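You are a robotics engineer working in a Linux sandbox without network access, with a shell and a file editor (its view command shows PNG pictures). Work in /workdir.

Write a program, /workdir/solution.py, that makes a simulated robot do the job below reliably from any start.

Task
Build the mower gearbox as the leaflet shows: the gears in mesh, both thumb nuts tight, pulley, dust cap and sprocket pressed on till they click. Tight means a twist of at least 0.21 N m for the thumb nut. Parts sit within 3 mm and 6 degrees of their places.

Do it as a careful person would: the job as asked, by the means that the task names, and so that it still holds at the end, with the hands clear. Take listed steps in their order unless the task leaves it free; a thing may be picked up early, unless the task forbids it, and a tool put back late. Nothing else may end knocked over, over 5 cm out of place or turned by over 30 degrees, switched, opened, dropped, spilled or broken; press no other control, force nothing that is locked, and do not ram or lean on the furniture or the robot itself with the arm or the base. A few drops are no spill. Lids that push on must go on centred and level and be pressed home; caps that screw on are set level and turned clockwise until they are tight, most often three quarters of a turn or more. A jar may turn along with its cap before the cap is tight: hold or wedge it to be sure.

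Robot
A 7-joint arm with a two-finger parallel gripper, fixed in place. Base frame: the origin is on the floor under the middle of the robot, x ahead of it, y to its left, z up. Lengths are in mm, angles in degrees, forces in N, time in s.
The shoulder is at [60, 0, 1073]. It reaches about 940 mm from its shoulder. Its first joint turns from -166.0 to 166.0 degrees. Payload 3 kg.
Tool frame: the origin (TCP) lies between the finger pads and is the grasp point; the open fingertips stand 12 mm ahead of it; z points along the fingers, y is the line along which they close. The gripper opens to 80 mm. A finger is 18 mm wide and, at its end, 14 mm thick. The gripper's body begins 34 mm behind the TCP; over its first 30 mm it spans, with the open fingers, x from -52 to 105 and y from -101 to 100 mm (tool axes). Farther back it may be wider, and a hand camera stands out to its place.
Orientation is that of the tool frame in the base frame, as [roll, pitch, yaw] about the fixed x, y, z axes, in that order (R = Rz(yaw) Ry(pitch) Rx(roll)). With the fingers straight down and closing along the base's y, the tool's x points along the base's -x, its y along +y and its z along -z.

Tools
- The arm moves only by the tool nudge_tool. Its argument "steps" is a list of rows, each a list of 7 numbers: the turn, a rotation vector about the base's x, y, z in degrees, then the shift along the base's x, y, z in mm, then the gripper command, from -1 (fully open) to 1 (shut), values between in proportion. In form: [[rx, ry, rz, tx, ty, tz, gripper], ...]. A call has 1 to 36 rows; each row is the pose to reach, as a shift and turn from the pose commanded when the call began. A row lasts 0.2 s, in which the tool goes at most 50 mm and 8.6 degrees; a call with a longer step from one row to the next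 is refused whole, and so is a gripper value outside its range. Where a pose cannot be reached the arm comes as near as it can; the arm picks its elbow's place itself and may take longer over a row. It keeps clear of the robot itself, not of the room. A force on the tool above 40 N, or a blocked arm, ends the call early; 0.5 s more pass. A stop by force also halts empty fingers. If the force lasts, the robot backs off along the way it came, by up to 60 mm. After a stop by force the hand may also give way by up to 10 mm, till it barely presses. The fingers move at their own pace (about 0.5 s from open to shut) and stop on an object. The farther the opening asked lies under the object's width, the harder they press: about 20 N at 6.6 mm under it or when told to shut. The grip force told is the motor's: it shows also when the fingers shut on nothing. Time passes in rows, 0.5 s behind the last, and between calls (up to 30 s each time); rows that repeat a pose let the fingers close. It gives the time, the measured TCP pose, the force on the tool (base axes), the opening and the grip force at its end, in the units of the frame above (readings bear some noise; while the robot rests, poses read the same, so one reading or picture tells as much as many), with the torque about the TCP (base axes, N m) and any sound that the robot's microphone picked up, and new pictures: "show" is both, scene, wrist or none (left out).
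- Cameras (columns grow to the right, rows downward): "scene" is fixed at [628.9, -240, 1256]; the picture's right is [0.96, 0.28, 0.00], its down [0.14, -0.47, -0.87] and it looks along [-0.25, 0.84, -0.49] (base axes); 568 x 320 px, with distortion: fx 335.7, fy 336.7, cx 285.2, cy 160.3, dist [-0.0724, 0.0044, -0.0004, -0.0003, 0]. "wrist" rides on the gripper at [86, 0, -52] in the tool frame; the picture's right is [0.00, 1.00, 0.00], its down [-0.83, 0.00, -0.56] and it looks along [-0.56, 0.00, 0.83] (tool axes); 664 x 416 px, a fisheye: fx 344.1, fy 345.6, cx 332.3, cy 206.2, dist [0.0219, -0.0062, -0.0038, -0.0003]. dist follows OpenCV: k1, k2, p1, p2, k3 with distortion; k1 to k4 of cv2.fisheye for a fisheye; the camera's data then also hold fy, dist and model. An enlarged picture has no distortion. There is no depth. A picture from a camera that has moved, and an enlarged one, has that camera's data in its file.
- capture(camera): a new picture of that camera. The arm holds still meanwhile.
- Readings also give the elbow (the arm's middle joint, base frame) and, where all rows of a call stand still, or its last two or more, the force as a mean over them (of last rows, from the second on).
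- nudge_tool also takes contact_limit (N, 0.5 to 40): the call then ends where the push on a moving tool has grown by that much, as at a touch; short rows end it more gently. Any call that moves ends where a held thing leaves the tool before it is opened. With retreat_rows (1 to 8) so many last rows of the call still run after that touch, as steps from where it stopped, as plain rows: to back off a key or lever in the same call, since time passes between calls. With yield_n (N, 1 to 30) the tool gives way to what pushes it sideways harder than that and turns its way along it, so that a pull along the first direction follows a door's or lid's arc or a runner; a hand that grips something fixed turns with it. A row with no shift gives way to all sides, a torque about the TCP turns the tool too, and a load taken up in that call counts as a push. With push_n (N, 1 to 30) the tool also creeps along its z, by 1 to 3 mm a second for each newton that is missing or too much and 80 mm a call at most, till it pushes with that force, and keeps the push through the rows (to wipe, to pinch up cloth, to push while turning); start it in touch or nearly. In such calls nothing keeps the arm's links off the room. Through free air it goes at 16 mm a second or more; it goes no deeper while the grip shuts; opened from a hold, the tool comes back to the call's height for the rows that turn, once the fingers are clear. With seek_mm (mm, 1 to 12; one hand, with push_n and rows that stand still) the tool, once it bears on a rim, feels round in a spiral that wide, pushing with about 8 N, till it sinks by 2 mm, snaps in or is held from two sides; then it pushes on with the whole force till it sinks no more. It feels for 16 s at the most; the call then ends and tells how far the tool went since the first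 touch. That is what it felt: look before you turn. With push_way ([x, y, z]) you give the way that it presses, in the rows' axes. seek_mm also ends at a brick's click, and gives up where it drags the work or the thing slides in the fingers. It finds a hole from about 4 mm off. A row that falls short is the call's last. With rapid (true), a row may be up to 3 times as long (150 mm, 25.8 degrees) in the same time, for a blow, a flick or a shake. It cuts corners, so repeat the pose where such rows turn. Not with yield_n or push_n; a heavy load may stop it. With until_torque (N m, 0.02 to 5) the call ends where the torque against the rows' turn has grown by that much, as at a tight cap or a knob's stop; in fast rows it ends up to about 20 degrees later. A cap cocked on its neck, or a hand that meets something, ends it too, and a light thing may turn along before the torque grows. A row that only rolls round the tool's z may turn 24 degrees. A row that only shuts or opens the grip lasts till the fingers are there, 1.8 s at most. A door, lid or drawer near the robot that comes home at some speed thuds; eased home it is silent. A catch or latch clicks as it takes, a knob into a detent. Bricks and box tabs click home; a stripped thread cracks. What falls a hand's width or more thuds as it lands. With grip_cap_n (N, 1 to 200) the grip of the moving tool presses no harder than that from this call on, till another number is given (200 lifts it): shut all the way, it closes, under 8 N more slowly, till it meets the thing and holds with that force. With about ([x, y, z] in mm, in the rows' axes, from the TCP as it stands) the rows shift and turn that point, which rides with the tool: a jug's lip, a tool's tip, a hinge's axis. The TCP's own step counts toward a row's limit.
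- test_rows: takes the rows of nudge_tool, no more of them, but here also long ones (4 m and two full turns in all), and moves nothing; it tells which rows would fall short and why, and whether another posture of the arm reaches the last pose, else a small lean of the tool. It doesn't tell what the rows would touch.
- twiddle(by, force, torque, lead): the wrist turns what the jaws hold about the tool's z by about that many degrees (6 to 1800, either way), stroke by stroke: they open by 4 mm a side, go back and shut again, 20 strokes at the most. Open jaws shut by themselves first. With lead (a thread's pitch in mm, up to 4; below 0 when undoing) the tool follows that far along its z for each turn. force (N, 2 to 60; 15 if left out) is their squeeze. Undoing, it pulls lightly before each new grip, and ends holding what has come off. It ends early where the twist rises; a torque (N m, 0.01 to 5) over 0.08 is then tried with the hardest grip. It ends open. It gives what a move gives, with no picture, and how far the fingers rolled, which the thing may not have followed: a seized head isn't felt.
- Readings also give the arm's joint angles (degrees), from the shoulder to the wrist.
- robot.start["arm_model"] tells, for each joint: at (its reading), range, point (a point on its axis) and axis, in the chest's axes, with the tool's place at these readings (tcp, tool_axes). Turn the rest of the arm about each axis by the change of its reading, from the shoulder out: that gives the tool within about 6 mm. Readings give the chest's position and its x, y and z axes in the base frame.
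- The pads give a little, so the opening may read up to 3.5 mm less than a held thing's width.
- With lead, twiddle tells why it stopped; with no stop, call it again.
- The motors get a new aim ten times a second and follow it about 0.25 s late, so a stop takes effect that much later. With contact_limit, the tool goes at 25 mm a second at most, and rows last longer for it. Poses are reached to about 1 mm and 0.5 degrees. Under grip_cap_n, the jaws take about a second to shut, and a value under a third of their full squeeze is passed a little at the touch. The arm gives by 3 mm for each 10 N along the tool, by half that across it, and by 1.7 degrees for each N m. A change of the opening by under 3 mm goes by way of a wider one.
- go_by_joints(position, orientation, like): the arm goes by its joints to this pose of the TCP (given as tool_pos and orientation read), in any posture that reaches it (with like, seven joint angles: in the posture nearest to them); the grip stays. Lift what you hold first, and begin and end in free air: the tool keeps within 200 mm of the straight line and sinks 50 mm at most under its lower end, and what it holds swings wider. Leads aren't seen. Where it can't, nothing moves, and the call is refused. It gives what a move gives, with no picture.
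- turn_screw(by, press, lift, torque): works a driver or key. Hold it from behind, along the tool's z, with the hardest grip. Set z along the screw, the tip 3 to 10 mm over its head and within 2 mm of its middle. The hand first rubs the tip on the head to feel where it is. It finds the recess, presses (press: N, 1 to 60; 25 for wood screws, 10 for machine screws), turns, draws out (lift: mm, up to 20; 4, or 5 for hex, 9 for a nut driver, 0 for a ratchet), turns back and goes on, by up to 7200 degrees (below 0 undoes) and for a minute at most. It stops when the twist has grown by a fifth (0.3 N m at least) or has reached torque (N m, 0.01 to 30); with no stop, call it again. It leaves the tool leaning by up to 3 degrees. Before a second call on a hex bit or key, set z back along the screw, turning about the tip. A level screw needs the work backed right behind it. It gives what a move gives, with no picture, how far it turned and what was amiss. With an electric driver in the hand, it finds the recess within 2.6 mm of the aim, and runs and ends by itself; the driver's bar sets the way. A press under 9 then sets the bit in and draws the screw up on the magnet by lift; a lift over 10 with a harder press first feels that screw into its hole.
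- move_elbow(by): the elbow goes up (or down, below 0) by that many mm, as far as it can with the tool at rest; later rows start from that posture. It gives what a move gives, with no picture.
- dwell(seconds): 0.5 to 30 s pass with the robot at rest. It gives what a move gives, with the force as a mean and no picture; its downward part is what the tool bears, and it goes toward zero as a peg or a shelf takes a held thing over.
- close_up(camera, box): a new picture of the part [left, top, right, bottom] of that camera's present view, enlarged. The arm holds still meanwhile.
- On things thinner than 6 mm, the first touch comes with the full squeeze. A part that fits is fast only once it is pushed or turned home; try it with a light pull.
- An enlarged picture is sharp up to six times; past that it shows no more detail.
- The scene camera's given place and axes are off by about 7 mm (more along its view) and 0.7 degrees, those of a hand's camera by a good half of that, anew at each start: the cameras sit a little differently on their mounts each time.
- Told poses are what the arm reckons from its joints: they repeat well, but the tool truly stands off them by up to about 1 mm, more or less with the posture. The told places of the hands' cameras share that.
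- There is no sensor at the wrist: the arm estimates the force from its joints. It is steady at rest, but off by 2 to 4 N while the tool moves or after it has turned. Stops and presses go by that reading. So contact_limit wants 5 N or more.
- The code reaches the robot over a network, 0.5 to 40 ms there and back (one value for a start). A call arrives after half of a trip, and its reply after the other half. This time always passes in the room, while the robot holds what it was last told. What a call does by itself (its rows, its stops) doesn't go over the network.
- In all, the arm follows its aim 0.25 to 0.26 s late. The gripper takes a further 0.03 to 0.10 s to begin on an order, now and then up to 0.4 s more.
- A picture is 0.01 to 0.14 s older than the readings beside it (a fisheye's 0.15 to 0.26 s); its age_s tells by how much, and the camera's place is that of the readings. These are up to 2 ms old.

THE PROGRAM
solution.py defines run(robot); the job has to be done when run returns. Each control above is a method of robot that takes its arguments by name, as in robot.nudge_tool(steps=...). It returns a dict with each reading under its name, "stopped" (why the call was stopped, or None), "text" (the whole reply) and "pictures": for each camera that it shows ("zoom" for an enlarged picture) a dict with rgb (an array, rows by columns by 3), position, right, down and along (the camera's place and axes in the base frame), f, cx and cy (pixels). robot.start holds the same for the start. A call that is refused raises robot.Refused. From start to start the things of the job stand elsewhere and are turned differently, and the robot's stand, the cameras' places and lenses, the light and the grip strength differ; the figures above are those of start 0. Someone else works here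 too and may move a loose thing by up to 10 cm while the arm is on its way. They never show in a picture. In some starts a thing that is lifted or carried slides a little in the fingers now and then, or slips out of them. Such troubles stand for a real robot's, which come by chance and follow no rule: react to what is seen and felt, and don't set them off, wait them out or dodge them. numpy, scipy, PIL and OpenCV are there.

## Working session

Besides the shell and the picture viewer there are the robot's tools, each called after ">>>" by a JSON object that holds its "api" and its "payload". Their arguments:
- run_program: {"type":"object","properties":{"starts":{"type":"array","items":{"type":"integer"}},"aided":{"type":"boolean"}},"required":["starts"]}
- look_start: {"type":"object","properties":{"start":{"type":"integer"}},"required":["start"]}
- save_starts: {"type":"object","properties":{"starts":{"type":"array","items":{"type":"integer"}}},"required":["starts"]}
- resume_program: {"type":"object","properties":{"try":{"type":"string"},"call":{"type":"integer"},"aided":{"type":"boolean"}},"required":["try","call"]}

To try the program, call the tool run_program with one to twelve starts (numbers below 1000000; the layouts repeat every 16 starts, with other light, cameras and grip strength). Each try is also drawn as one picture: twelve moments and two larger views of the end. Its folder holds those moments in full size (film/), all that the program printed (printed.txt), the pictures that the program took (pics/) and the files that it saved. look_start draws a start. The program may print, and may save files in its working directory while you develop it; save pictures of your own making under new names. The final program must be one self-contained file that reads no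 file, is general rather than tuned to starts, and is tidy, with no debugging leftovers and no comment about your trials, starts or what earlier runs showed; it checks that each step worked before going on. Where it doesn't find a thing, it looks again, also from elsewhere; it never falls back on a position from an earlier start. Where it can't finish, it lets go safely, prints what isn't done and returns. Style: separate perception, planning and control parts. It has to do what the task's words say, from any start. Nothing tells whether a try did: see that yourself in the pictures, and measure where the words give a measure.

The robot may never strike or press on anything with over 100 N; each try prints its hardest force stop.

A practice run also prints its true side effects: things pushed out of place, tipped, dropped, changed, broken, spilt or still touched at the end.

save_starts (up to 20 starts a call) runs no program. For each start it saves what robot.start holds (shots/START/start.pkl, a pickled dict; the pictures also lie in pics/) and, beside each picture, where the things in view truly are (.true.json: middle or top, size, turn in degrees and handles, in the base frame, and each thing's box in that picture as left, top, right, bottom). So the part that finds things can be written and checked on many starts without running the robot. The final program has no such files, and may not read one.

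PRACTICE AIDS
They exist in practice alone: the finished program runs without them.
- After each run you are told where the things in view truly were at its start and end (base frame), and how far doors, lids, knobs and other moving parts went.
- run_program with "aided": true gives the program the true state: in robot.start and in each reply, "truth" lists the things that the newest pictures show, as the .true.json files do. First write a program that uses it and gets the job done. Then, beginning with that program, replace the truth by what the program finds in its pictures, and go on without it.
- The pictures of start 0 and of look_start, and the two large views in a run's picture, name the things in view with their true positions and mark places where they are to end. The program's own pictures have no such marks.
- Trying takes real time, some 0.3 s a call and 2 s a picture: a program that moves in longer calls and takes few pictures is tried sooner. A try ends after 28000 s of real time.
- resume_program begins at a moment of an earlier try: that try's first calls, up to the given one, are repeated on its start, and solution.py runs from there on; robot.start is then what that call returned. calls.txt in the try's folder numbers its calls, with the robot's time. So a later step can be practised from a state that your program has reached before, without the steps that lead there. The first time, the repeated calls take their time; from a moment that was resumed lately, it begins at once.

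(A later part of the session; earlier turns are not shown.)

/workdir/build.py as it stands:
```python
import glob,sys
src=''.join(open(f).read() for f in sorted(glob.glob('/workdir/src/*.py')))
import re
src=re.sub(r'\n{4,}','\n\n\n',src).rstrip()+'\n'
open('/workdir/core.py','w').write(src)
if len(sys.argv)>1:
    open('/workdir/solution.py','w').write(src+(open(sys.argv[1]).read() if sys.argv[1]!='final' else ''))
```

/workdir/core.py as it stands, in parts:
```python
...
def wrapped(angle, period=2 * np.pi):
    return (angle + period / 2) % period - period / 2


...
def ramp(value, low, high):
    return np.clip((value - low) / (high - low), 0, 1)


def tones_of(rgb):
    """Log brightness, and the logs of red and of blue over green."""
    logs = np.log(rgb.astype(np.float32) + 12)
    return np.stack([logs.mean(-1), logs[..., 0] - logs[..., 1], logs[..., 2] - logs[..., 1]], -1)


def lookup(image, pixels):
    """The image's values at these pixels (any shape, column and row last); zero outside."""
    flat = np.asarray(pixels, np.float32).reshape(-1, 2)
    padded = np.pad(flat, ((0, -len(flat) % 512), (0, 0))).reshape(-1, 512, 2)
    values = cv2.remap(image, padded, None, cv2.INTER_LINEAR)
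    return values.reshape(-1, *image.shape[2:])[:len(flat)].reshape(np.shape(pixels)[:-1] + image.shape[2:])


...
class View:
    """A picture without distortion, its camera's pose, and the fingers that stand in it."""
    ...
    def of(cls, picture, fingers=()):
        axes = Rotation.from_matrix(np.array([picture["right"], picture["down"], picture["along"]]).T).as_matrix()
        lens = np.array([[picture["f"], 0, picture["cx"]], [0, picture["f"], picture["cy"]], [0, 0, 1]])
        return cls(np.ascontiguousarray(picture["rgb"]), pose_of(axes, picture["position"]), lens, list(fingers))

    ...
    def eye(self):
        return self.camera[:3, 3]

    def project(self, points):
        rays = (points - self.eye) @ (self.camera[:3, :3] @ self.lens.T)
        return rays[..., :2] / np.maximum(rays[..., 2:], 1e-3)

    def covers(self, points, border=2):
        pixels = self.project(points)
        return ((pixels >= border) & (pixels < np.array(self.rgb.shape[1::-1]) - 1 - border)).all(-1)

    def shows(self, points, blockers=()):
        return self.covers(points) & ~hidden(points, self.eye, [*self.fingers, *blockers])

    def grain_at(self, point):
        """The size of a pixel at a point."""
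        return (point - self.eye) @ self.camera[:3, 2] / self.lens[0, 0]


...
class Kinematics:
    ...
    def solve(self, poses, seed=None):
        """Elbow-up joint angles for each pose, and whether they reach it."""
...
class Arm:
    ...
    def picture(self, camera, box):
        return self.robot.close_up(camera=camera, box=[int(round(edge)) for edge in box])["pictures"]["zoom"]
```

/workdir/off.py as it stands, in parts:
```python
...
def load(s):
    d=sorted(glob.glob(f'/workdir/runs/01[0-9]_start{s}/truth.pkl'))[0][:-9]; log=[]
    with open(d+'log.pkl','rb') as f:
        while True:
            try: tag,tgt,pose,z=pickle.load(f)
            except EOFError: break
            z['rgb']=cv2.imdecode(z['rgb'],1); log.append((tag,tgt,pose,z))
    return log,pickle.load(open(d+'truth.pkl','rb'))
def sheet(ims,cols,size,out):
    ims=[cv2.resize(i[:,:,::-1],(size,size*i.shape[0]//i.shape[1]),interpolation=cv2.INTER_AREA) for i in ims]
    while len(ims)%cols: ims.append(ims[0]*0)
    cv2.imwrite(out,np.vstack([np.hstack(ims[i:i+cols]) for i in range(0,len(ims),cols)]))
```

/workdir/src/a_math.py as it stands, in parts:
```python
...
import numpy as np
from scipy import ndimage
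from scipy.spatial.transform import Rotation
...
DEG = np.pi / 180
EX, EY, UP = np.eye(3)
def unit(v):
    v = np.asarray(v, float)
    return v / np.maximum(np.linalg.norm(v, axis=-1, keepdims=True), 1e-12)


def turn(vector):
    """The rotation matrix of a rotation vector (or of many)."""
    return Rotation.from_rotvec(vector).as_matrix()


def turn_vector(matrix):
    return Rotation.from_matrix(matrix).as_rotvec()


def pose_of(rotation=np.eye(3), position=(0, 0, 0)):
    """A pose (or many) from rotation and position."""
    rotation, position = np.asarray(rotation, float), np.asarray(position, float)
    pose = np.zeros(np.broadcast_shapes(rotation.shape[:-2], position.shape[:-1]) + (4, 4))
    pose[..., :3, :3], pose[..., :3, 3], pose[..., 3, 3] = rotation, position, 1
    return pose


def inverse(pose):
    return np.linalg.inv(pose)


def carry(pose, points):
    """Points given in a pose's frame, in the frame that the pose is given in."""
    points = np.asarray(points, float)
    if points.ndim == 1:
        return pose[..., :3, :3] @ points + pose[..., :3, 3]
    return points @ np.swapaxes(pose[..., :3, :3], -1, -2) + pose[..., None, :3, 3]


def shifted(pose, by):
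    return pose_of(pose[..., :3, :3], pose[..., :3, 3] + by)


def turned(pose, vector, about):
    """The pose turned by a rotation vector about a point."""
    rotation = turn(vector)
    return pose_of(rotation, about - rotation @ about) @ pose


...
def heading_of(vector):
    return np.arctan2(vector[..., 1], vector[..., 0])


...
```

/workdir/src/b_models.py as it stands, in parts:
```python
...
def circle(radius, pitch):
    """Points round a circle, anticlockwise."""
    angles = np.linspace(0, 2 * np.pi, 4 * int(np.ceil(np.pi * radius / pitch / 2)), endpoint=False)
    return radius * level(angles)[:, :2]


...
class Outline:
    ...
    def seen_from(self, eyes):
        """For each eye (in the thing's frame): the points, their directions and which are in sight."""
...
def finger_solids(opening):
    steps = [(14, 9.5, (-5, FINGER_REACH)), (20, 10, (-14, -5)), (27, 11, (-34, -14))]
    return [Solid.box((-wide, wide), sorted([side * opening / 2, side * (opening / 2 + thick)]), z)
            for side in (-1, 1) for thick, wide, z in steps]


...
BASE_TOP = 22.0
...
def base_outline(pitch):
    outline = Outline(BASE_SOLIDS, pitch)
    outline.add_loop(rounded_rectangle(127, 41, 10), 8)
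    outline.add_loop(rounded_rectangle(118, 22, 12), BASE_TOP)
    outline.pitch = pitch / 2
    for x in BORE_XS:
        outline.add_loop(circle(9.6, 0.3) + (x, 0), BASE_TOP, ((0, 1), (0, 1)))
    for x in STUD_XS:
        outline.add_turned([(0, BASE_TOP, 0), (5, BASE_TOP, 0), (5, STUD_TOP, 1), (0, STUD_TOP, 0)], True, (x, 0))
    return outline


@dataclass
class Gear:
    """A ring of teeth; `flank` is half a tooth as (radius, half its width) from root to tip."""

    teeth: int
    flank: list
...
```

View /workdir/v/m1.png

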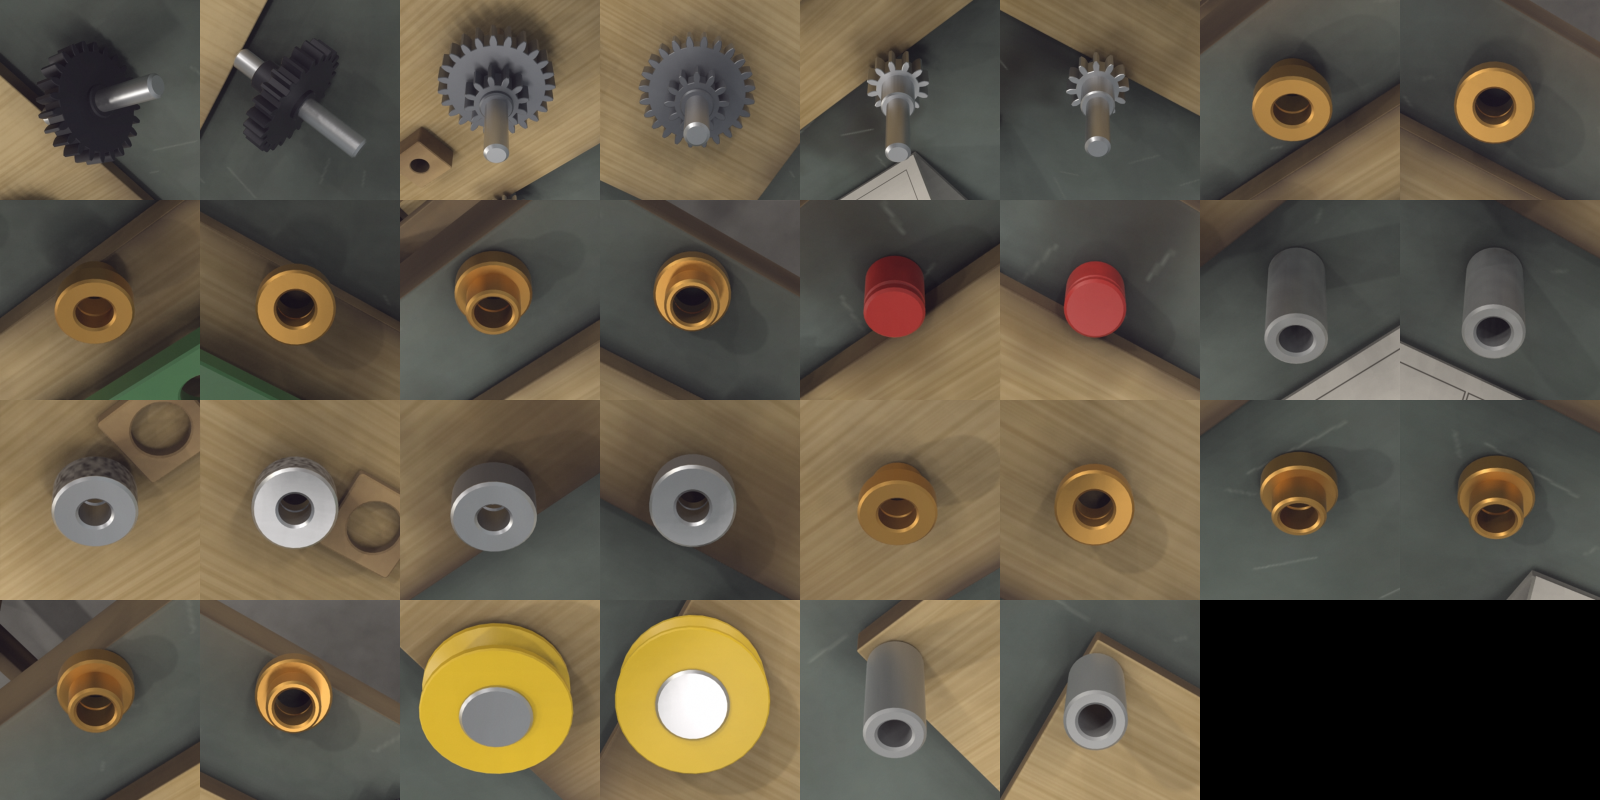

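>>> {"api": "run_program", "payload": {"starts": [1,2,3,7,10,12,13], "aided": true}}

```text
start 1: the program ran to its end; ended at 124 s after 101 calls; force stops 0; side effects: none; picture: runs/011_start1/film.png
truly, at the start (base frame, mm): flanged bush middle [379.0, 158.0, 749.0], turned -78.0 degrees; flanged bush middle [763.0, 271.0, 749.0], turned -123.0 degrees; flanged bush middle [547.0, 311.0, 763.0], turned -138.0 degrees; flanged bush middle [388.0, -140.0, 749.0], turned -106.0 degrees; flanged bush middle [736.0, 72.0, 751.0], turned 152.0 degrees; flanged bush middle [735.0, -161.0, 751.0], turned 41.0 degrees; pinion shaft middle [737.0, 196.0, 782.0], turned -58.0 degrees; double gear shaft middle [627.0, 545.0, 777.0], turned 124.0 degrees; large gear shaft middle [530.0, 385.0, 796.0], turned -90.0 degrees; pillar middle [528.0, -214.0, 774.0], turned -151.0 degrees; pillar middle [739.0, 28.0, 760.0], turned 69.0 degrees; bridge plate middle [470.0, 140.0, 771.0], turned -90.0 degrees; thumb nut middle [447.0, -155.0, 764.0], turned 146.0 degrees; thumb nut middle [764.0, -31.0, 750.0], turned -77.0 degrees; belt pulley middle [530.0, -75.0, 764.0], turned -90.0 degrees; dust cap middle [440.0, -79.0, 764.0], turned 102.0 degrees
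truly, at the end (base frame, mm): flanged bush middle [379.0, 158.0, 749.0], turned -78.0 degrees; flanged bush middle [763.0, 271.0, 749.0], turned -123.0 degrees; flanged bush middle [547.0, 311.0, 763.0], turned -138.0 degrees; flanged bush middle [388.0, -140.0, 749.0], turned -106.0 degrees; flanged bush middle [736.0, 72.0, 751.0], turned 152.0 degrees; flanged bush middle [735.0, -161.0, 751.0], turned 41.0 degrees; pinion shaft middle [737.0, 196.0, 782.0], turned -58.0 degrees; double gear shaft middle [627.0, 545.0, 777.0], turned 124.0 degrees; large gear shaft middle [530.0, 385.0, 796.0], turned -90.0 degrees; pillar middle [528.0, -214.0, 774.0], turned -151.0 degrees; pillar middle [739.0, 28.0, 760.0], turned 69.0 degrees; bridge plate middle [470.0, 140.0, 771.0], turned -90.0 degrees; thumb nut middle [447.0, -155.0, 764.0], turned 146.0 degrees; thumb nut middle [764.0, -31.0, 750.0], turned -77.0 degrees; belt pulley middle [530.0, -75.0, 764.0], turned -90.0 degrees; dust cap middle [440.0, -79.0, 764.0], turned 102.0 degrees

start 2: the program ran to its end; ended at 119 s after 101 calls; force stops 0; side effects: none; picture: runs/011_start2/film.png
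truly, at the start (base frame, mm): flanged bush middle [312.0, 745.0, 763.0], turned -65.0 degrees; flanged bush middle [110.0, 573.0, 763.0], turned 45.0 degrees; flanged bush middle [172.0, 534.0, 763.0], turned -178.0 degrees; flanged bush middle [546.0, 528.0, 763.0], turned 125.0 degrees; flanged bush middle [547.0, 185.0, 763.0], turned -42.0 degrees; flanged bush middle [540.0, 413.0, 763.0], turned -77.0 degrees; pinion shaft middle [394.0, 731.0, 782.0], turned 165.0 degrees; double gear shaft middle [219.0, 743.0, 796.0], turned -45.0 degrees; large gear shaft middle [118.0, 740.0, 780.0], turned 29.0 degrees; pillar middle [461.0, 156.0, 750.0], turned 135.0 degrees; pillar middle [609.0, 465.0, 774.0], turned 7.0 degrees; bridge plate middle [304.0, 431.0, 771.0], turned -45.0 degrees; thumb nut middle [604.0, 233.0, 764.0], turned 174.0 degrees; thumb nut middle [289.0, 301.0, 750.0], turned 147.0 degrees; belt pulley middle [489.0, 590.0, 764.0], turned 83.0 degrees; dust cap middle [513.0, 207.0, 764.0], turned -147.0 degrees
truly, at the end (base frame, mm): flanged bush middle [312.0, 745.0, 763.0], turned -65.0 degrees; flanged bush middle [110.0, 573.0, 763.0], turned 45.0 degrees; flanged bush middle [172.0, 534.0, 763.0], turned -178.0 degrees; flanged bush middle [546.0, 528.0, 763.0], turned 125.0 degrees; flanged bush middle [547.0, 185.0, 763.0], turned -42.0 degrees; flanged bush middle [540.0, 413.0, 763.0], turned -77.0 degrees; pinion shaft middle [394.0, 731.0, 782.0], turned 165.0 degrees; double gear shaft middle [219.0, 743.0, 796.0], turned -45.0 degrees; large gear shaft middle [118.0, 740.0, 780.0], turned 29.0 degrees; pillar middle [461.0, 156.0, 750.0], turned 135.0 degrees; pillar middle [609.0, 465.0, 774.0], turned 7.0 degrees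; bridge plate middle [304.0, 431.0, 771.0], turned -45.0 degrees; thumb nut middle [604.0, 233.0, 764.0], turned 174.0 degrees; thumb nut middle [289.0, 301.0, 750.0], turned 147.0 degrees; belt pulley middle [489.0, 590.0, 764.0], turned 83.0 degrees; dust cap middle [513.0, 207.0, 764.0], turned -147.0 degrees

start 3: the program ran to its end; ended at 119 s after 101 calls; force stops 0; side effects: none; picture: runs/011_start3/film.png
truly, at the start (base frame, mm): flanged bush middle [153.0, 404.0, 749.0], turned 12.0 degrees; flanged bush middle [309.0, 731.0, 752.0], turned -49.0 degrees; flanged bush middle [77.0, 544.0, 763.0], turned -95.0 degrees; flanged bush middle [199.0, 336.0, 749.0], turned -178.0 degrees; flanged bush middle [149.0, 555.0, 763.0], turned -73.0 degrees; flanged bush middle [508.0, 208.0, 763.0], turned 29.0 degrees; pinion shaft middle [93.0, 823.0, 782.0], turned 44.0 degrees; double gear shaft middle [220.0, 817.0, 782.0], turned 66.0 degrees; large gear shaft middle [102.0, 647.0, 796.0], turned -45.0 degrees; pillar middle [387.0, 681.0, 760.0], turned 123.0 degrees; pillar middle [409.0, 573.0, 774.0], turned 154.0 degrees; bridge plate middle [233.0, 431.0, 771.0], turned -45.0 degrees; thumb nut middle [356.0, 255.0, 764.0], turned -85.0 degrees; thumb nut middle [590.0, 213.0, 750.0], turned 20.0 degrees; belt pulley middle [536.0, 504.0, 759.0], turned 118.0 degrees; dust cap middle [424.0, 149.0, 750.0], turned 7.0 degrees
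truly, at the end (base frame, mm): flanged bush middle [153.0, 404.0, 749.0], turned 12.0 degrees; flanged bush middle [309.0, 731.0, 752.0], turned -49.0 degrees; flanged bush middle [77.0, 544.0, 763.0], turned -95.0 degrees; flanged bush middle [199.0, 336.0, 749.0], turned -178.0 degrees; flanged bush middle [149.0, 555.0, 763.0], turned -73.0 degrees; flanged bush middle [508.0, 208.0, 763.0], turned 29.0 degrees; pinion shaft middle [93.0, 823.0, 782.0], turned 44.0 degrees; double gear shaft middle [220.0, 817.0, 782.0], turned 66.0 degrees; large gear shaft middle [102.0, 647.0, 796.0], turned -45.0 degrees; pillar middle [387.0, 681.0, 760.0], turned 123.0 degrees; pillar middle [409.0, 573.0, 774.0], turned 154.0 degrees; bridge plate middle [233.0, 431.0, 771.0], turned -45.0 degrees; thumb nut middle [356.0, 255.0, 764.0], turned -85.0 degrees; thumb nut middle [590.0, 213.0, 750.0], turned 20.0 degrees; belt pulley middle [536.0, 504.0, 759.0], turned 118.0 degrees; dust cap middle [424.0, 149.0, 750.0], turned 7.0 degrees

start 7: the program ran to its end; ended at 121 s after 101 calls; force stops 0; side effects: none; picture: runs/011_start7/film.png
truly, at the start (base frame, mm): flanged bush middle [53.0, 644.0, 763.0], turned -87.0 degrees; flanged bush middle [226.0, 393.0, 749.0], turned -63.0 degrees; flanged bush middle [122.0, 843.0, 752.0], turned -136.0 degrees; flanged bush middle [543.0, 580.0, 751.0], turned 135.0 degrees; flanged bush middle [424.0, 649.0, 763.0], turned 27.0 degrees; flanged bush middle [381.0, 227.0, 749.0], turned -107.0 degrees; pinion shaft middle [106.0, 533.0, 782.0], turned -7.0 degrees; double gear shaft middle [184.0, 778.0, 796.0], turned -45.0 degrees; large gear shaft middle [295.0, 822.0, 782.0],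 turned 48.0 degrees; pillar middle [583.0, 443.0, 774.0], turned -69.0 degrees; pillar middle [500.0, 210.0, 774.0], turned -150.0 degrees; bridge plate middle [269.0, 467.0, 771.0], turned -45.0 degrees; thumb nut middle [436.0, 721.0, 750.0], turned 32.0 degrees; thumb nut middle [436.0, 182.0, 754.0], turned 128.0 degrees; belt pulley middle [660.0, 390.0, 764.0], turned 123.0 degrees; dust cap middle [537.0, 268.0, 764.0], turned 59.0 degrees
truly, at the end (base frame, mm): flanged bush middle [53.0, 644.0, 763.0], turned -87.0 degrees; flanged bush middle [226.0, 393.0, 749.0], turned -63.0 degrees; flanged bush middle [122.0, 843.0, 752.0], turned -136.0 degrees; flanged bush middle [543.0, 580.0, 751.0], turned 135.0 degrees; flanged bush middle [424.0, 649.0, 763.0], turned 27.0 degrees; flanged bush middle [381.0, 227.0, 749.0], turned -107.0 degrees; pinion shaft middle [106.0, 533.0, 782.0], turned -7.0 degrees; double gear shaft middle [184.0, 778.0, 796.0], turned -45.0 degrees; large gear shaft middle [295.0, 822.0, 782.0], turned 48.0 degrees; pillar middle [583.0, 443.0, 774.0], turned -69.0 degrees; pillar middle [500.0, 210.0, 774.0], turned -150.0 degrees; bridge plate middle [269.0, 467.0, 771.0], turned -45.0 degrees; thumb nut middle [436.0, 721.0, 750.0], turned 32.0 degrees; thumb nut middle [436.0, 182.0, 754.0], turned 128.0 degrees; belt pulley middle [660.0, 390.0, 764.0], turned 123.0 degrees; dust cap middle [537.0, 268.0, 764.0], turned 59.0 degrees

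start 10: the program ran to its end; ended at 119 s after 101 calls; force stops 0; side effects: none; picture: runs/011_start10/film.png
truly, at the start (base frame, mm): flanged bush middle [344.0, 277.0, 749.0], turned 22.0 degrees; flanged bush middle [326.0, 501.0, 763.0], turned -45.0 degrees; flanged bush middle [505.0, 632.0, 749.0], turned -164.0 degrees; flanged bush middle [140.0, 570.0, 763.0], turned 61.0 degrees; flanged bush middle [690.0, 223.0, 752.0], turned -147.0 degrees; flanged bush middle [581.0, 580.0, 749.0], turned 166.0 degrees; pinion shaft middle [411.0, 711.0, 782.0], turned -139.0 degrees; double gear shaft middle [152.0, 716.0, 796.0], turned 165.0 degrees; large gear shaft middle [371.0, 778.0, 772.0], turned -59.0 degrees; pillar middle [455.0, 692.0, 760.0], turned -25.0 degrees; pillar middle [730.0, 365.0, 774.0], turned -46.0 degrees; bridge plate middle [339.0, 396.0, 771.0], turned -45.0 degrees; thumb nut middle [626.0, 206.0, 764.0], turned 93.0 degrees; thumb nut middle [601.0, 154.0, 764.0], turned -171.0 degrees; belt pulley middle [615.0, 514.0, 755.0], turned -146.0 degrees; dust cap middle [535.0, 366.0, 764.0], turned -170.0 degrees
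truly, at the end (base frame, mm): flanged bush middle [344.0, 277.0, 749.0], turned 22.0 degrees; flanged bush middle [326.0, 501.0, 763.0], turned -45.0 degrees; flanged bush middle [505.0, 632.0, 749.0], turned -164.0 degrees; flanged bush middle [140.0, 570.0, 763.0], turned 61.0 degrees; flanged bush middle [690.0, 223.0, 752.0], turned -147.0 degrees; flanged bush middle [581.0, 580.0, 749.0], turned 166.0 degrees; pinion shaft middle [411.0, 711.0, 782.0], turned -139.0 degrees; double gear shaft middle [152.0, 716.0, 796.0], turned 165.0 degrees; large gear shaft middle [371.0, 778.0, 772.0], turned -59.0 degrees; pillar middle [455.0, 692.0, 760.0], turned -25.0 degrees; pillar middle [730.0, 365.0, 774.0], turned -46.0 degrees; bridge plate middle [339.0, 396.0, 771.0], turned -45.0 degrees; thumb nut middle [626.0, 206.0, 764.0], turned 93.0 degrees; thumb nut middle [601.0, 154.0, 764.0], turned -171.0 degrees; belt pulley middle [615.0, 514.0, 755.0], turned -146.0 degrees; dust cap middle [535.0, 366.0, 764.0], turned -170.0 degrees

start 12: the program ran to its end; ended at 119 s after 101 calls; force stops 0; side effects: none; picture: runs/011_start12/film.png
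truly, at the start (base frame, mm): flanged bush middle [379.0, 296.0, 763.0], turned -65.0 degrees; flanged bush middle [450.0, 265.0, 763.0], turned -40.0 degrees; flanged bush middle [461.0, 696.0, 749.0], turned -42.0 degrees; flanged bush middle [153.0, 487.0, 749.0], turned -179.0 degrees; flanged bush middle [392.0, 668.0, 763.0], turned 7.0 degrees; flanged bush middle [474.0, 592.0, 763.0], turned -158.0 degrees; pinion shaft middle [267.0, 789.0, 796.0], turned 120.0 degrees; double gear shaft middle [170.0, 817.0, 782.0], turned -180.0 degrees; large gear shaft middle [173.0, 647.0, 796.0], turned -45.0 degrees; pillar middle [556.0, 598.0, 760.0], turned -51.0 degrees; pillar middle [691.0, 457.0, 760.0], turned -62.0 degrees; bridge plate middle [304.0, 431.0, 771.0], turned -45.0 degrees; thumb nut middle [551.0, 521.0, 764.0], turned 17.0 degrees; thumb nut middle [641.0, 388.0, 764.0], turned 69.0 degrees; belt pulley middle [286.0, 344.0, 756.0], turned 80.0 degrees; dust cap middle [192.0, 408.0, 750.0], turned 165.0 degrees
truly, at the end (base frame, mm): flanged bush middle [379.0, 296.0, 763.0], turned -65.0 degrees; flanged bush middle [450.0, 265.0, 763.0], turned -40.0 degrees; flanged bush middle [461.0, 696.0, 749.0], turned -42.0 degrees; flanged bush middle [153.0, 487.0, 749.0], turned -179.0 degrees; flanged bush middle [392.0, 668.0, 763.0], turned 7.0 degrees; flanged bush middle [474.0, 592.0, 763.0], turned -158.0 degrees; pinion shaft middle [267.0, 789.0, 796.0], turned 120.0 degrees; double gear shaft middle [170.0, 817.0, 782.0], turned -180.0 degrees; large gear shaft middle [173.0, 647.0, 796.0], turned -45.0 degrees; pillar middle [556.0, 598.0, 760.0], turned -51.0 degrees; pillar middle [691.0, 457.0, 760.0], turned -62.0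 degrees; bridge plate middle [304.0, 431.0, 771.0], turned -45.0 degrees; thumb nut middle [551.0, 521.0, 764.0], turned 17.0 degrees; thumb nut middle [641.0, 388.0, 764.0], turned 69.0 degrees; belt pulley middle [286.0, 344.0, 756.0], turned 80.0 degrees; dust cap middle [192.0, 408.0, 750.0], turned 165.0 degrees

start 13: the program ran to its end; ended at 119 s after 101 calls; force stops 0; side effects: none; picture: runs/011_start13/film.png
truly, at the start (base frame, mm): flanged bush middle [503.0, 693.0, 751.0], turned 176.0 degrees; flanged bush middle [522.0, 595.0, 763.0], turned 139.0 degrees; flanged bush middle [380.0, 732.0, 763.0], turned -169.0 degrees; flanged bush middle [628.0, 117.0, 763.0], turned 101.0 degrees; flanged bush middle [320.0, 380.0, 749.0], turned 101.0 degrees; flanged bush middle [711.0, 385.0, 763.0], turned -40.0 degrees; pinion shaft middle [649.0, 543.0, 782.0], turned -121.0 degrees; double gear shaft middle [243.0, 500.0, 796.0], turned -157.0 degrees; large gear shaft middle [279.0, 612.0, 796.0], turned -45.0 degrees; pillar middle [517.0, 220.0, 774.0], turned -167.0 degrees; pillar middle [753.0, 271.0, 774.0], turned -13.0 degrees; bridge plate middle [410.0, 396.0, 771.0], turned -45.0 degrees; thumb nut middle [377.0, 309.0, 750.0], turned 29.0 degrees; thumb nut middle [716.0, 515.0, 750.0], turned 118.0 degrees; belt pulley middle [537.0, 303.0, 764.0], turned -50.0 degrees; dust cap middle [699.0, 179.0, 764.0], turned -105.0 degrees
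truly, at the end (base frame, mm): flanged bush middle [380.0, 732.0, 763.0], turned -169.0 degrees; flanged bush middle [628.0, 117.0, 763.0], turned 101.0 degrees; flanged bush middle [320.0, 380.0, 749.0], turned 101.0 degrees; flanged bush middle [711.0, 385.0, 763.0], turned -40.0 degrees; pinion shaft middle [649.0, 543.0, 782.0], turned -121.0 degrees; double gear shaft middle [243.0, 500.0, 796.0], turned -157.0 degrees; large gear shaft middle [279.0, 612.0, 796.0], turned -45.0 degrees; pillar middle [517.0, 220.0, 774.0], turned -167.0 degrees; pillar middle [753.0, 271.0, 774.0], turned -13.0 degrees; bridge plate middle [410.0, 396.0, 771.0], turned -45.0 degrees; thumb nut middle [377.0, 309.0, 750.0], turned 29.0 degrees; thumb nut middle [716.0, 515.0, 750.0], turned 118.0 degrees; belt pulley middle [537.0, 303.0, 764.0], turned -50.0 degrees; dust cap middle [699.0, 179.0, 764.0], turned -105.0 degrees; drive sprocket middle [585.0, 168.0, 764.0], turned -98.0 degrees; gearbox base middle [516.0, 502.0, 794.0], turned -45.0 degrees
```

```bash
cd /workdir
cat > src/c2_edges.py <<'EOF'


TONE_WEIGHTS = np.float32([1, 1.5, 1.5])


def softened(view, sigma):
    """The picture blurred by `sigma` pixels."""
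    return cv2.GaussianBlur(view.rgb, (0, 0), max(sigma, 0.6))


@dataclass
class Matches:
    """Outline points in sight, the way across the edge at each, how far off an edge lies and how clear it is."""

    points: np.ndarray
    across: np.ndarray
    offset: np.ndarray
    clarity: np.ndarray
    grain: float

    def support(self, tolerance=0.35):
        return self.clarity * np.exp(-0.5 * (self.offset / max(tolerance, self.grain)) ** 2)


def match_edges(view, outline, pose, reach, blockers=()):
    """Looks up to `reach` to both sides of the outline for an edge that runs the same way."""
    points, along, in_sight = outline.seen_from(carry(inverse(pose), view.eye)[None])
    points, along = carry(pose, points[0]), along @ pose[:3, :3].T
    rays = unit(points - view.eye)
    keep = in_sight[0] & (np.linalg.norm(np.cross(rays, along), axis=1) > 0.3)
    keep[keep] = view.shows(points[keep], blockers)
    points, across = points[keep], unit(np.cross(rays, along)[keep])
    grain = abs(view.grain_at(pose[:3, 3]))
    if not keep.any():
        return Matches(points, across, np.zeros(0), np.zeros(0), grain)
    step = max(0.7 * grain, reach / 7)
    offsets = np.arange(-9, 10) * step
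    sideways = np.cross(across, rays[keep])[:, None, None] * (1.5 * step * np.arange(-1, 2))[:, None]
    samples = points[:, None, None] + across[:, None, None] * offsets[:, None, None] + sideways
    tones = tones_of(lookup(softened(view, 0.6 * step / grain), view.project(samples))) * TONE_WEIGHTS
    rise = ((tones[:, 2:] - tones[:, :-2]).mean(2) ** 2).sum(-1)
    drift = ((tones[:, 1:-1, 2] - tones[:, 1:-1, 0]) ** 2).sum(-1)
    strength = np.sqrt(np.maximum(rise - drift, 0))
    before, middle, after = strength[:, :-2], strength[:, 1:-1], strength[:, 2:]
    clarity = (middle > before) * (middle >= after) * middle ** 2 / (middle ** 2 + 0.05 ** 2)
    places = offsets[2:-2] + step * 0.5 * (after - before) / np.maximum(2 * middle - before - after, 1e-6)
    best = np.argmax(clarity * np.sqrt(middle) * np.exp(-2 * (offsets[2:-2] / reach) ** 2), axis=1)
    rows = np.arange(len(points))
    return Matches(points, across, places[rows, best].clip(-10 * step, 10 * step), clarity[rows, best], grain)


def fit_outline(views, outline, pose, reaches, centre, slack=(20, 20, 20, 0.5, 0.5, 0.5), blockers=()):
    """The pose at which the outline lies best on the pictures' edges.

    `slack` is how far the given pose may be off along, and about, its own axes through `centre`.
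    """
    stiffness = np.diag(1 / np.square(slack))
    moved = np.zeros(6)
    for reach in reaches:
        found = [match_edges(view, outline, pose, reach, blockers) for view in views]
        points = carry(inverse(pose), np.vstack([m.points for m in found])) - centre
        across = np.vstack([m.across for m in found]) @ pose[:3, :3]
        offset, clarity = np.hstack([m.offset for m in found]), np.hstack([m.clarity for m in found])
        rows, change = np.c_[across, np.cross(points, across)], np.zeros(6)
        for width in (reach / 2, reach / 3, reach / 4):
            weighted = rows.T * clarity / (1 + ((offset - rows @ change) / width) ** 2) ** 2
            change = np.linalg.solve(weighted @ rows + stiffness, weighted @ offset - stiffness @ moved)
        moved += change
        pose = pose @ shifted(turned(np.eye(4), change[3:], centre), change[:3])
    return pose


def edge_support(views, outline, pose, blockers=()):
    """The share of the outline in sight that lies on edges, and the length in sight per picture."""
    support = np.hstack([match_edges(view, outline, pose, 0.9, blockers).support() for view in views])
    return support.sum() / max(len(support), 20), len(support) * outline.pitch / len(views)


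class Patch:
    """What a view shows round a point, as maps of how near an edge of each direction lies."""

    DIRECTIONS = 8

    def __init__(self, view, centre, radius, grain):
        self.view, self.centre, self.grain = view, centre, grain
        self.depth = np.linalg.norm(centre - view.eye)
        ray = unit(centre - view.eye)
        right = unit(np.cross(view.camera[:3, 1], ray))
        self.axes = np.array([right, np.cross(ray, right), ray])
        self.half = int(radius / grain) + 2
        steps = np.arange(-self.half, self.half + 1) * grain
        plane = centre + steps[:, None] * self.axes[0] + steps[:, None, None] * self.axes[1]
        image = softened(view, 0.6 * grain / view.grain_at(centre))
        tones = tones_of(lookup(image, view.project(plane))) * TONE_WEIGHTS
        dx, dy = (cv2.Sobel(tones, -1, *order, scale=1 / 4) for order in ((1, 0), (0, 1)))
        stretch = (dx * dx - dy * dy).sum(-1) + 2j * (dx * dy).sum(-1)
        strength = np.sqrt(np.abs(stretch))
        clarity = strength / (strength + 0.08) * ramp(strength / (ndimage.maximum_filter(strength, 3) + 1e-6), 0.5, 0.9)
        clarity *= ndimage.binary_erosion(view.covers(plane), iterations=2, border_value=1)
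        turns = np.exp(-2j * np.pi * np.arange(self.DIRECTIONS) / self.DIRECTIONS)[:, None, None]
        maps = clarity * np.maximum(np.cos(np.angle(stretch * turns)), 0) ** 2
        maps = ndimage.gaussian_filter(ndimage.maximum_filter(maps, (1, 2, 2)) + maps, (0, 0.7, 0.7)) / 2
        self.maps = np.float32(maps - 0.5 * maps.mean(0))

    def cells(self, points):
        """Where points fall, in cells from the middle."""
        rays = (points - self.view.eye) @ self.axes.T
        return rays[..., :2] / rays[..., 2:] * self.depth / self.grain

    def agreement(self, outline, poses, shifts):
        """For each pose and each shift of it: how well the outline in sight lies on edges."""
        points, along, in_sight = outline.seen_from(carry(inverse(poses), self.view.eye))
        points = carry(poses, points)
        cells = self.cells(points)
        way = self.cells(points + along @ np.swapaxes(poses[:, :3, :3], 1, 2)) - cells
        in_sight &= np.linalg.norm(way, axis=-1) * self.grain > 0.3
        bins = np.round((heading_of(way) / np.pi + 0.5) * self.DIRECTIONS).astype(int) % self.DIRECTIONS
        slid = np.round(self.cells(self.centre + shifts)).astype(int)
        span = np.abs(slid).max()
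        windows = np.lib.stride_tricks.sliding_window_view(
            np.pad(self.maps, ((0, 0), (span, span), (span, span))), (2 * span + 1,) * 2, (1, 2))
        cells = np.clip(np.round(cells).astype(int) + self.half, 0, 2 * self.half)
        sums = [windows[b[s], c[s, 1], c[s, 0]].sum(0) / (s.sum() + 10) for b, c, s in zip(bins, cells, in_sight)]
        return np.array(sums)[:, slid[:, 1] + span, slid[:, 0] + span]


def shift_grid(spread, step, heights=(0,)):
    axis = np.arange(-int(spread / step), int(spread / step) + 1) * step
    shifts = np.stack(np.meshgrid(axis, axis, heights), -1).reshape(-1, 3)
    return shifts[np.hypot(shifts[:, 0], shifts[:, 1]) <= spread + step / 2]


def search_outline(views, outline, poses, shifts, centre, size, grain):
    """Each pose with the shift that suits it best, and how well that suits."""
    radius = size + np.linalg.norm(shifts, axis=1).max() + np.ptp(poses[:, 2, 3]) / 4
    patches = [Patch(view, centre, radius, grain) for view in views]
    best, merit = [], []
    for some in np.array_split(poses, len(poses) // 100 + 1):
        total = sum(patch.agreement(outline, some, shifts) for patch in patches) / len(patches)
        best.append(shifted(some, shifts[total.argmax(1)]))
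        merit.append(total.max(1))
    return np.concatenate(best), np.concatenate(merit)


def calibrate(views, bench):
    """From views of the gearbox's base: the hand camera's true pose in its told one, and the bench frame."""
    headings = bench @ pose_of(turn(np.outer(np.arange(-3, 4) * DEG, UP)))
    centre = carry(bench, BASE_TOP * UP)
    starts = []
    for view in views:
        poses, merit = search_outline([view], BASE_ROUGH, headings, shift_grid(24, 1.2), centre, 135, 1.5)
        starts.append(fit_outline([view], BASE_FINE, poses[merit.argmax()], (3, 3, 2, 2, 1.2), BASE_TOP * UP,
                                  (5, 5, 5, 0.01, 0.01, 0.02)))

    def unpack(state):
        return (pose_of(turn(state[:3] / 300), state[3:6]),
                turned(shifted(bench, state[6:9]), UP * state[9] / 100, centre))

    def misses(state):
        mount, frame = unpack(state)
        gaps = [weight * np.sum(normals * carry(inverse(view.camera @ mount) @ frame, points), axis=1)
                for view, points, normals, weight in planes]
        return np.hstack([*gaps, state[:6] / 20])

    state = np.zeros(10)
    for reach in (1.5, 1.0):
        planes = []
        for view, pose in zip(views, starts):
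            m = match_edges(view, BASE_FINE, pose, reach)
            rays = m.points + m.offset[:, None] * m.across - view.eye
            normals = unit(np.cross(rays, np.cross(m.across, rays))) @ view.camera[:3, :3]
            planes.append((view, carry(inverse(pose), m.points), normals, m.support(0.6)))
        state = optimize.least_squares(misses, state).x
        state = optimize.least_squares(misses, state, loss="cauchy", f_scale=0.4).x
        mount, frame = unpack(state)
        starts = [view.camera @ inverse(view.camera @ mount) @ frame for view in views]
    return unpack(state)
EOF
sed -i 's/^from scipy import ndimage/from scipy import ndimage, optimize/' src/a_math.py
python3 - <<'EOF'
s=open('/workdir/src/b_models.py').read()
s=s.replace('''    return outline


@dataclass
class Gear''','''    return outline


BASE_ROUGH, BASE_FINE = base_outline(4.0), base_outline(2.5)


@dataclass
class Gear''')
open('/workdir/src/b_models.py','w').write(s)
EOF
cat >> off.py <<'EOF'
def views_of(log,H=np.eye(4)):
    out=[]
    for tag,tgt,pose,z in log:
        v=View.of(z,[s.moved(pose) for s in finger_solids(80)] if tag!='scene' else [])
        if tag!='scene': v.camera=v.camera@H
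        v.tag=tag; v.tgt=tgt; out.append(v)
    return out
def overlay(view,items,crop=None,size=664,col=(255,0,255)):
    """items: (outline,pose); crop=(centre,radius)"""
    im=view.rgb; A=np.eye(3)[:2]*size/im.shape[1]
    if crop is not None:
        c=view.project(crop[0]); r=crop[1]/view.grain_at(crop[0]); k=size/2/r; A=np.array([[k,0,size/2-k*c[0]],[0,k,size/2-k*c[1]]])
    im=cv2.warpAffine(im,A,(size,size),flags=cv2.INTER_CUBIC)
    for o,p in items:
        pts,al,s=o.seen_from(carry(inverse(p),view.eye)[None]); u=view.project(carry(p,pts[0][s[0]]))@A[:,:2].T+A[:,2]
        for x in u: cv2.circle(im,(int(x[0]*16),int(x[1]*16)),14,col,-1,cv2.LINE_AA,4)
    return im
STARTS=[1,2,3,7,8,10,12,13]
EOF
python3 build.py; cat > t1.py <<'EOF'
from off import *
cal={}
for s in STARTS:
    log,T=load(s); V=[v for v in views_of(log) if v.tag=='cal']
    t=time.time(); B0=turned(shifted(T['B'],[8,-7,3]),UP*1.5*DEG,T['B'][:3,3])
    H,B=calibrate(V,B0); cal[s]=(H,B)
    V=[v for v in views_of(log,H) if v.tag=='cal']
    print(s,round(time.time()-t,1),turn_vector(H[:3,:3])*1000,H[:3,3],B[:3,3]-T['B'][:3,3],turn_vector(B[:3,:3]@T['B'][:3,:3].T)[2]/DEG,np.array([edge_support([v],BASE_FINE,B)[0] for v in V]))
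    if s==2: sheet([overlay(v,[(BASE_FINE,B)],size=800) for v in V[1:3]],2,800,'v/m1.png')
pickle.dump(cal,open('v/cal.pkl','wb'))
EOF
python3 t1.py
```

```text
1 1.4 [-2.59 -0.05  1.38] [-2.68 -2.38 -1.88] [-0.26 -1.33 -0.39] -0.43345244653848325 [0.65 0.65 0.68 0.41 0.62]
2 1.3 [ -5.08 -11.71   4.47] [ 3.78 -4.32  5.64] [-1.72 -0.28 -3.28] -0.2871583249821522 [0.68 0.67 0.69 0.64 0.64]
3 1.1 [ 0.98  8.41 -5.14] [ 1.2  -5.99 -7.8 ] [-0.38 -0.38 -2.64] -0.04984917406894829 [0.63 0.66 0.73 0.71 0.53]
7 1.2 [-6.45  5.88  4.15] [ 0.79 -1.77  1.03] [-0.53  0.14 -2.64] -0.03792849628204086 [0.69 0.73 0.67 0.69 0.7 ]
8 1.2 [-8.02  9.26 -6.21] [  0.1    1.58 -12.16] [2.15 0.29 0.81] 0.7036136874358169 [0.58 0.64 0.58 0.59 0.63]
10 1.1 [ -0.54 -10.77   5.85] [2.74 1.33 1.82] [-0.03 -0.31 -2.67] -0.648207017440405 [0.64 0.55 0.62 0.66 0.59]
12 1.1 [ -4.92  14.38 -17.18] [-3.58 -1.94 -4.07] [ 0.97  0.38 -1.61] 0.990805289294426 [0.72 0.71 0.76 0.56 0.66]
13 1.3 [-4.41 -1.18  3.14] [ 1.02 -2.6  -7.22] [-0.6  -1.2  -2.05] 0.29842008072623194 [0.68 0.68 0.74 0.71 0.72]
```

View /workdir/v/m1.png

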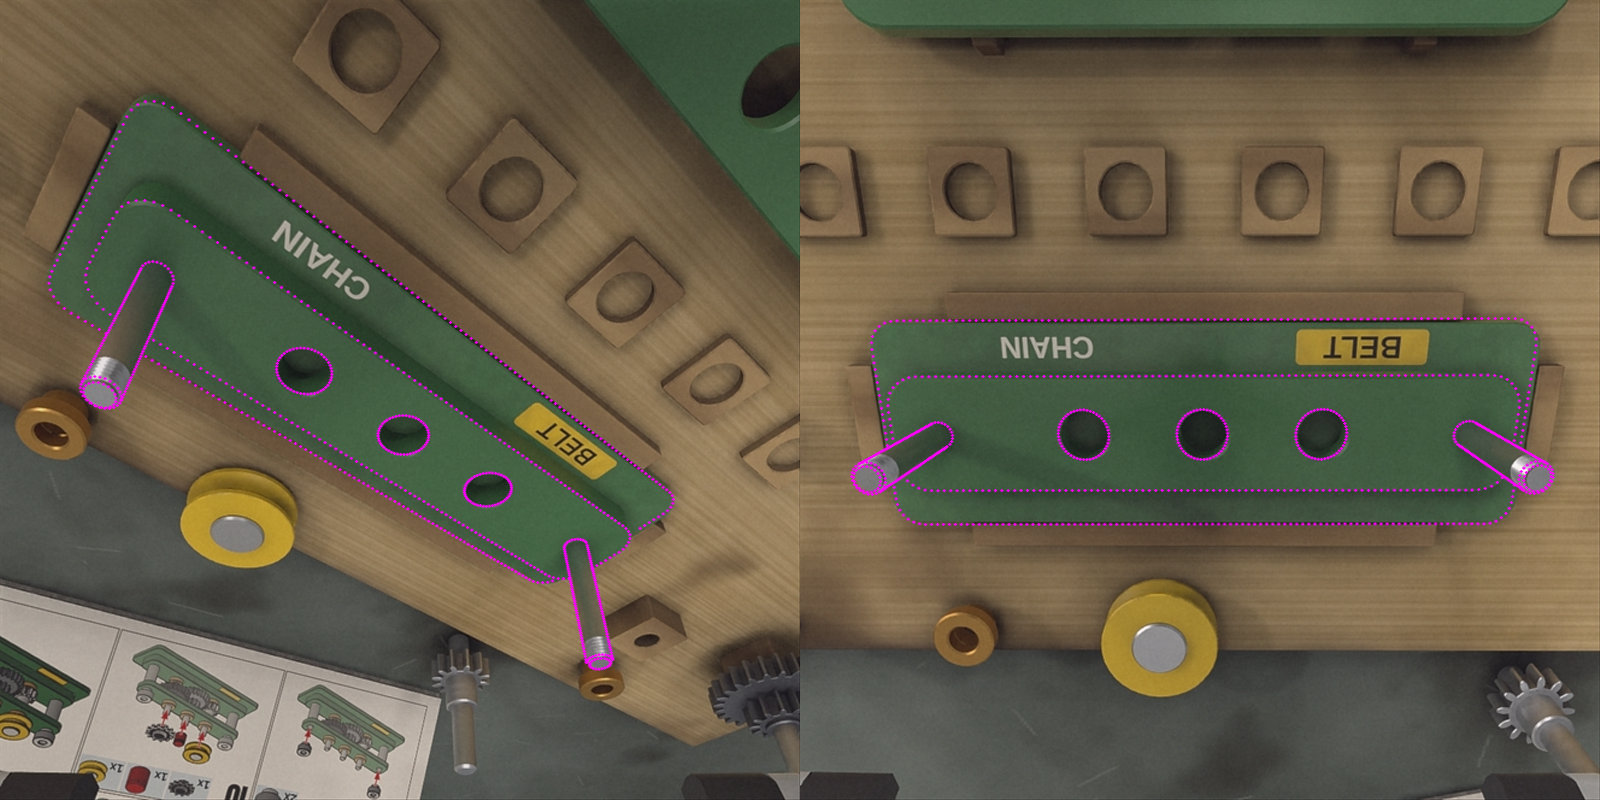

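```bash
cd /workdir && cat > t1.py <<'EOF'
from off import *
import core
cal={}; acc={}
for s in STARTS:
    log,T=load(s); B0=T['B']
    def pick(V): return [v for v in V if v.tag in('cal','grid') and v.covers(carry(B0,np.array([[-45,0,22],[0,0,22],[45,0,22],[100,0,82],[-100,0,82.]]))).sum()>=3]
    V=pick(views_of(log)); t=time.time()
    H,B=calibrate(V,B0); cal[s]=(H,B)
    V=pick(views_of(log,H))
    print(s,len(V),round(time.time()-t,1),turn_vector(H[:3,:3])*1000,H[:3,3],B[:3,3]-T['B'][:3,3],round(turn_vector(B[:3,:3]@T['B'][:3,:3].T)[2]/DEG,2),np.array([edge_support([v],BASE_FINE,B)[0] for v in V]))
    for v in V:
        P=fit_outline([v],BASE_FINE,B,(1.5,1,1),22*UP,(2,2,2,.003,.003,.003))
        m=match_edges(v,BASE_FINE,P,1.5); p=carry(inverse(P),m.points); a=m.across@P[:3,:3]
        for x,n,o,c in zip(p,a,m.offset,m.clarity):
            if c<0.4: continue
            if abs(abs(x[0])-100)<6 and abs(x[1])<6: key=('stud',round(x[2]) if x[2]>80.5 or x[2]<22.1 else 'wall'); out=unit([x[0]-100*np.sign(x[0]),x[1],0])
            elif abs(x[1])<11 and abs(x[0])<60: key=('hole',0); out=unit([wrapped(x[0],45),x[1],0])
            elif abs(x[0])<104: key=('side',round(x[2])); out=np.array([0,np.sign(x[1]),0])
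            elif abs(x[1])<(30 if x[2]<10 else 9): key=('end',round(x[2])); out=np.array([np.sign(x[0]),0,0])
            else: key=('corner',round(x[2])); out=unit([np.sign(x[0]),np.sign(x[1]),0])
            acc.setdefault(key,[]).append((n@out,n[2],o,c))
for k,v in acc.items():
    v=np.array(v); r=optimize.least_squares(lambda d:np.r_[(v[:,:2]@d-v[:,2])*v[:,3],d*0.3],[0,0],loss='cauchy',f_scale=0.2)
    print(k,len(v),r.x,np.median(abs(v[:,:2]@r.x-v[:,2])).round(2))
pickle.dump(cal,open('v/cal.pkl','wb'))
EOF
python3 t1.py
```

```text
1 12 2.6 [-0.5   8.79 -6.08] [-4.77 -2.11 -1.09] [-0.34 -1.48 -0.58] 0.13 [0.65 0.6  0.66 0.43 0.59 0.72 0.67 0.45 0.76 0.69 0.7  0.66]
2 10 2.2 [-1.52 -5.3  -0.54] [ 2.22 -3.07  4.67] [-1.66 -0.32 -2.95] 0.04 [0.69 0.58 0.67 0.67 0.64 0.74 0.76 0.73 0.78 0.6 ]
3 11 2.5 [-4.87  6.32 -5.94] [ 1.77 -7.37 -7.31] [-0.18 -0.4  -2.27] -0.05 [0.63 0.71 0.69 0.68 0.5  0.59 0.58 0.77 0.74 0.76 0.49]
7 12 2.8 [-10.9    3.36   5.29] [ 1.43 -1.82  0.6 ] [-0.59  0.21 -0.89] -0.16 [0.69 0.73 0.46 0.66 0.68 0.29 0.72 0.49 0.45 0.43 0.55 0.51]
8 12 2.5 [-6.74  1.14  3.02] [  1.97   1.76 -11.66] [1.93 0.51 0.56] -0.04 [0.62 0.57 0.59 0.64 0.59 0.71 0.69 0.36 0.72 0.68 0.62 0.63]
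10 11 2.3 [ 6.54 -2.76 -5.04] [1.07 3.21 1.38] [ 0.06 -0.39 -2.81] 0.09 [0.65 0.47 0.61 0.62 0.61 0.71 0.73 0.7  0.7  0.7  0.6 ]
12 12 2.3 [-1.12  1.08 -6.63] [-0.33 -0.93 -3.9 ] [ 0.87  0.53 -1.72] 0.22 [0.72 0.64 0.75 0.63 0.59 0.53 0.73 0.44 0.58 0.31 0.54 0.74]
13 12 2.5 [-2.6  -4.02  4.24] [ 1.8  -2.04 -7.78] [-0.73 -1.07 -2.11] 0.09 [0.7  0.69 0.71 0.69 0.71 0.59 0.65 0.59 0.79 0.52 0.68 0.67]
('corner', 8) 3271 [-1.    0.49] 0.42
('side', 8) 12263 [-0.07 -0.09] 0.07
('end', 8) 2656 [1.1  0.68] 0.22
('corner', 22) 2025 [0.01 0.01] 0.21
('side', 22) 11588 [0.01 0.01] 0.1
('end', 22) 857 [-0.08  0.31] 0.28
('hole', 0) 11033 [-0.35  0.2 ] 0.16
('stud', 22) 1821 [-0.03  1.28] 0.2
('stud', 81) 2790 [-0.28  0.59] 0.38
('stud', 82) 2513 [0.13 0.32] 0.28
('stud', 'wall') 10595 [-0.01  0.  ] 0.12
```

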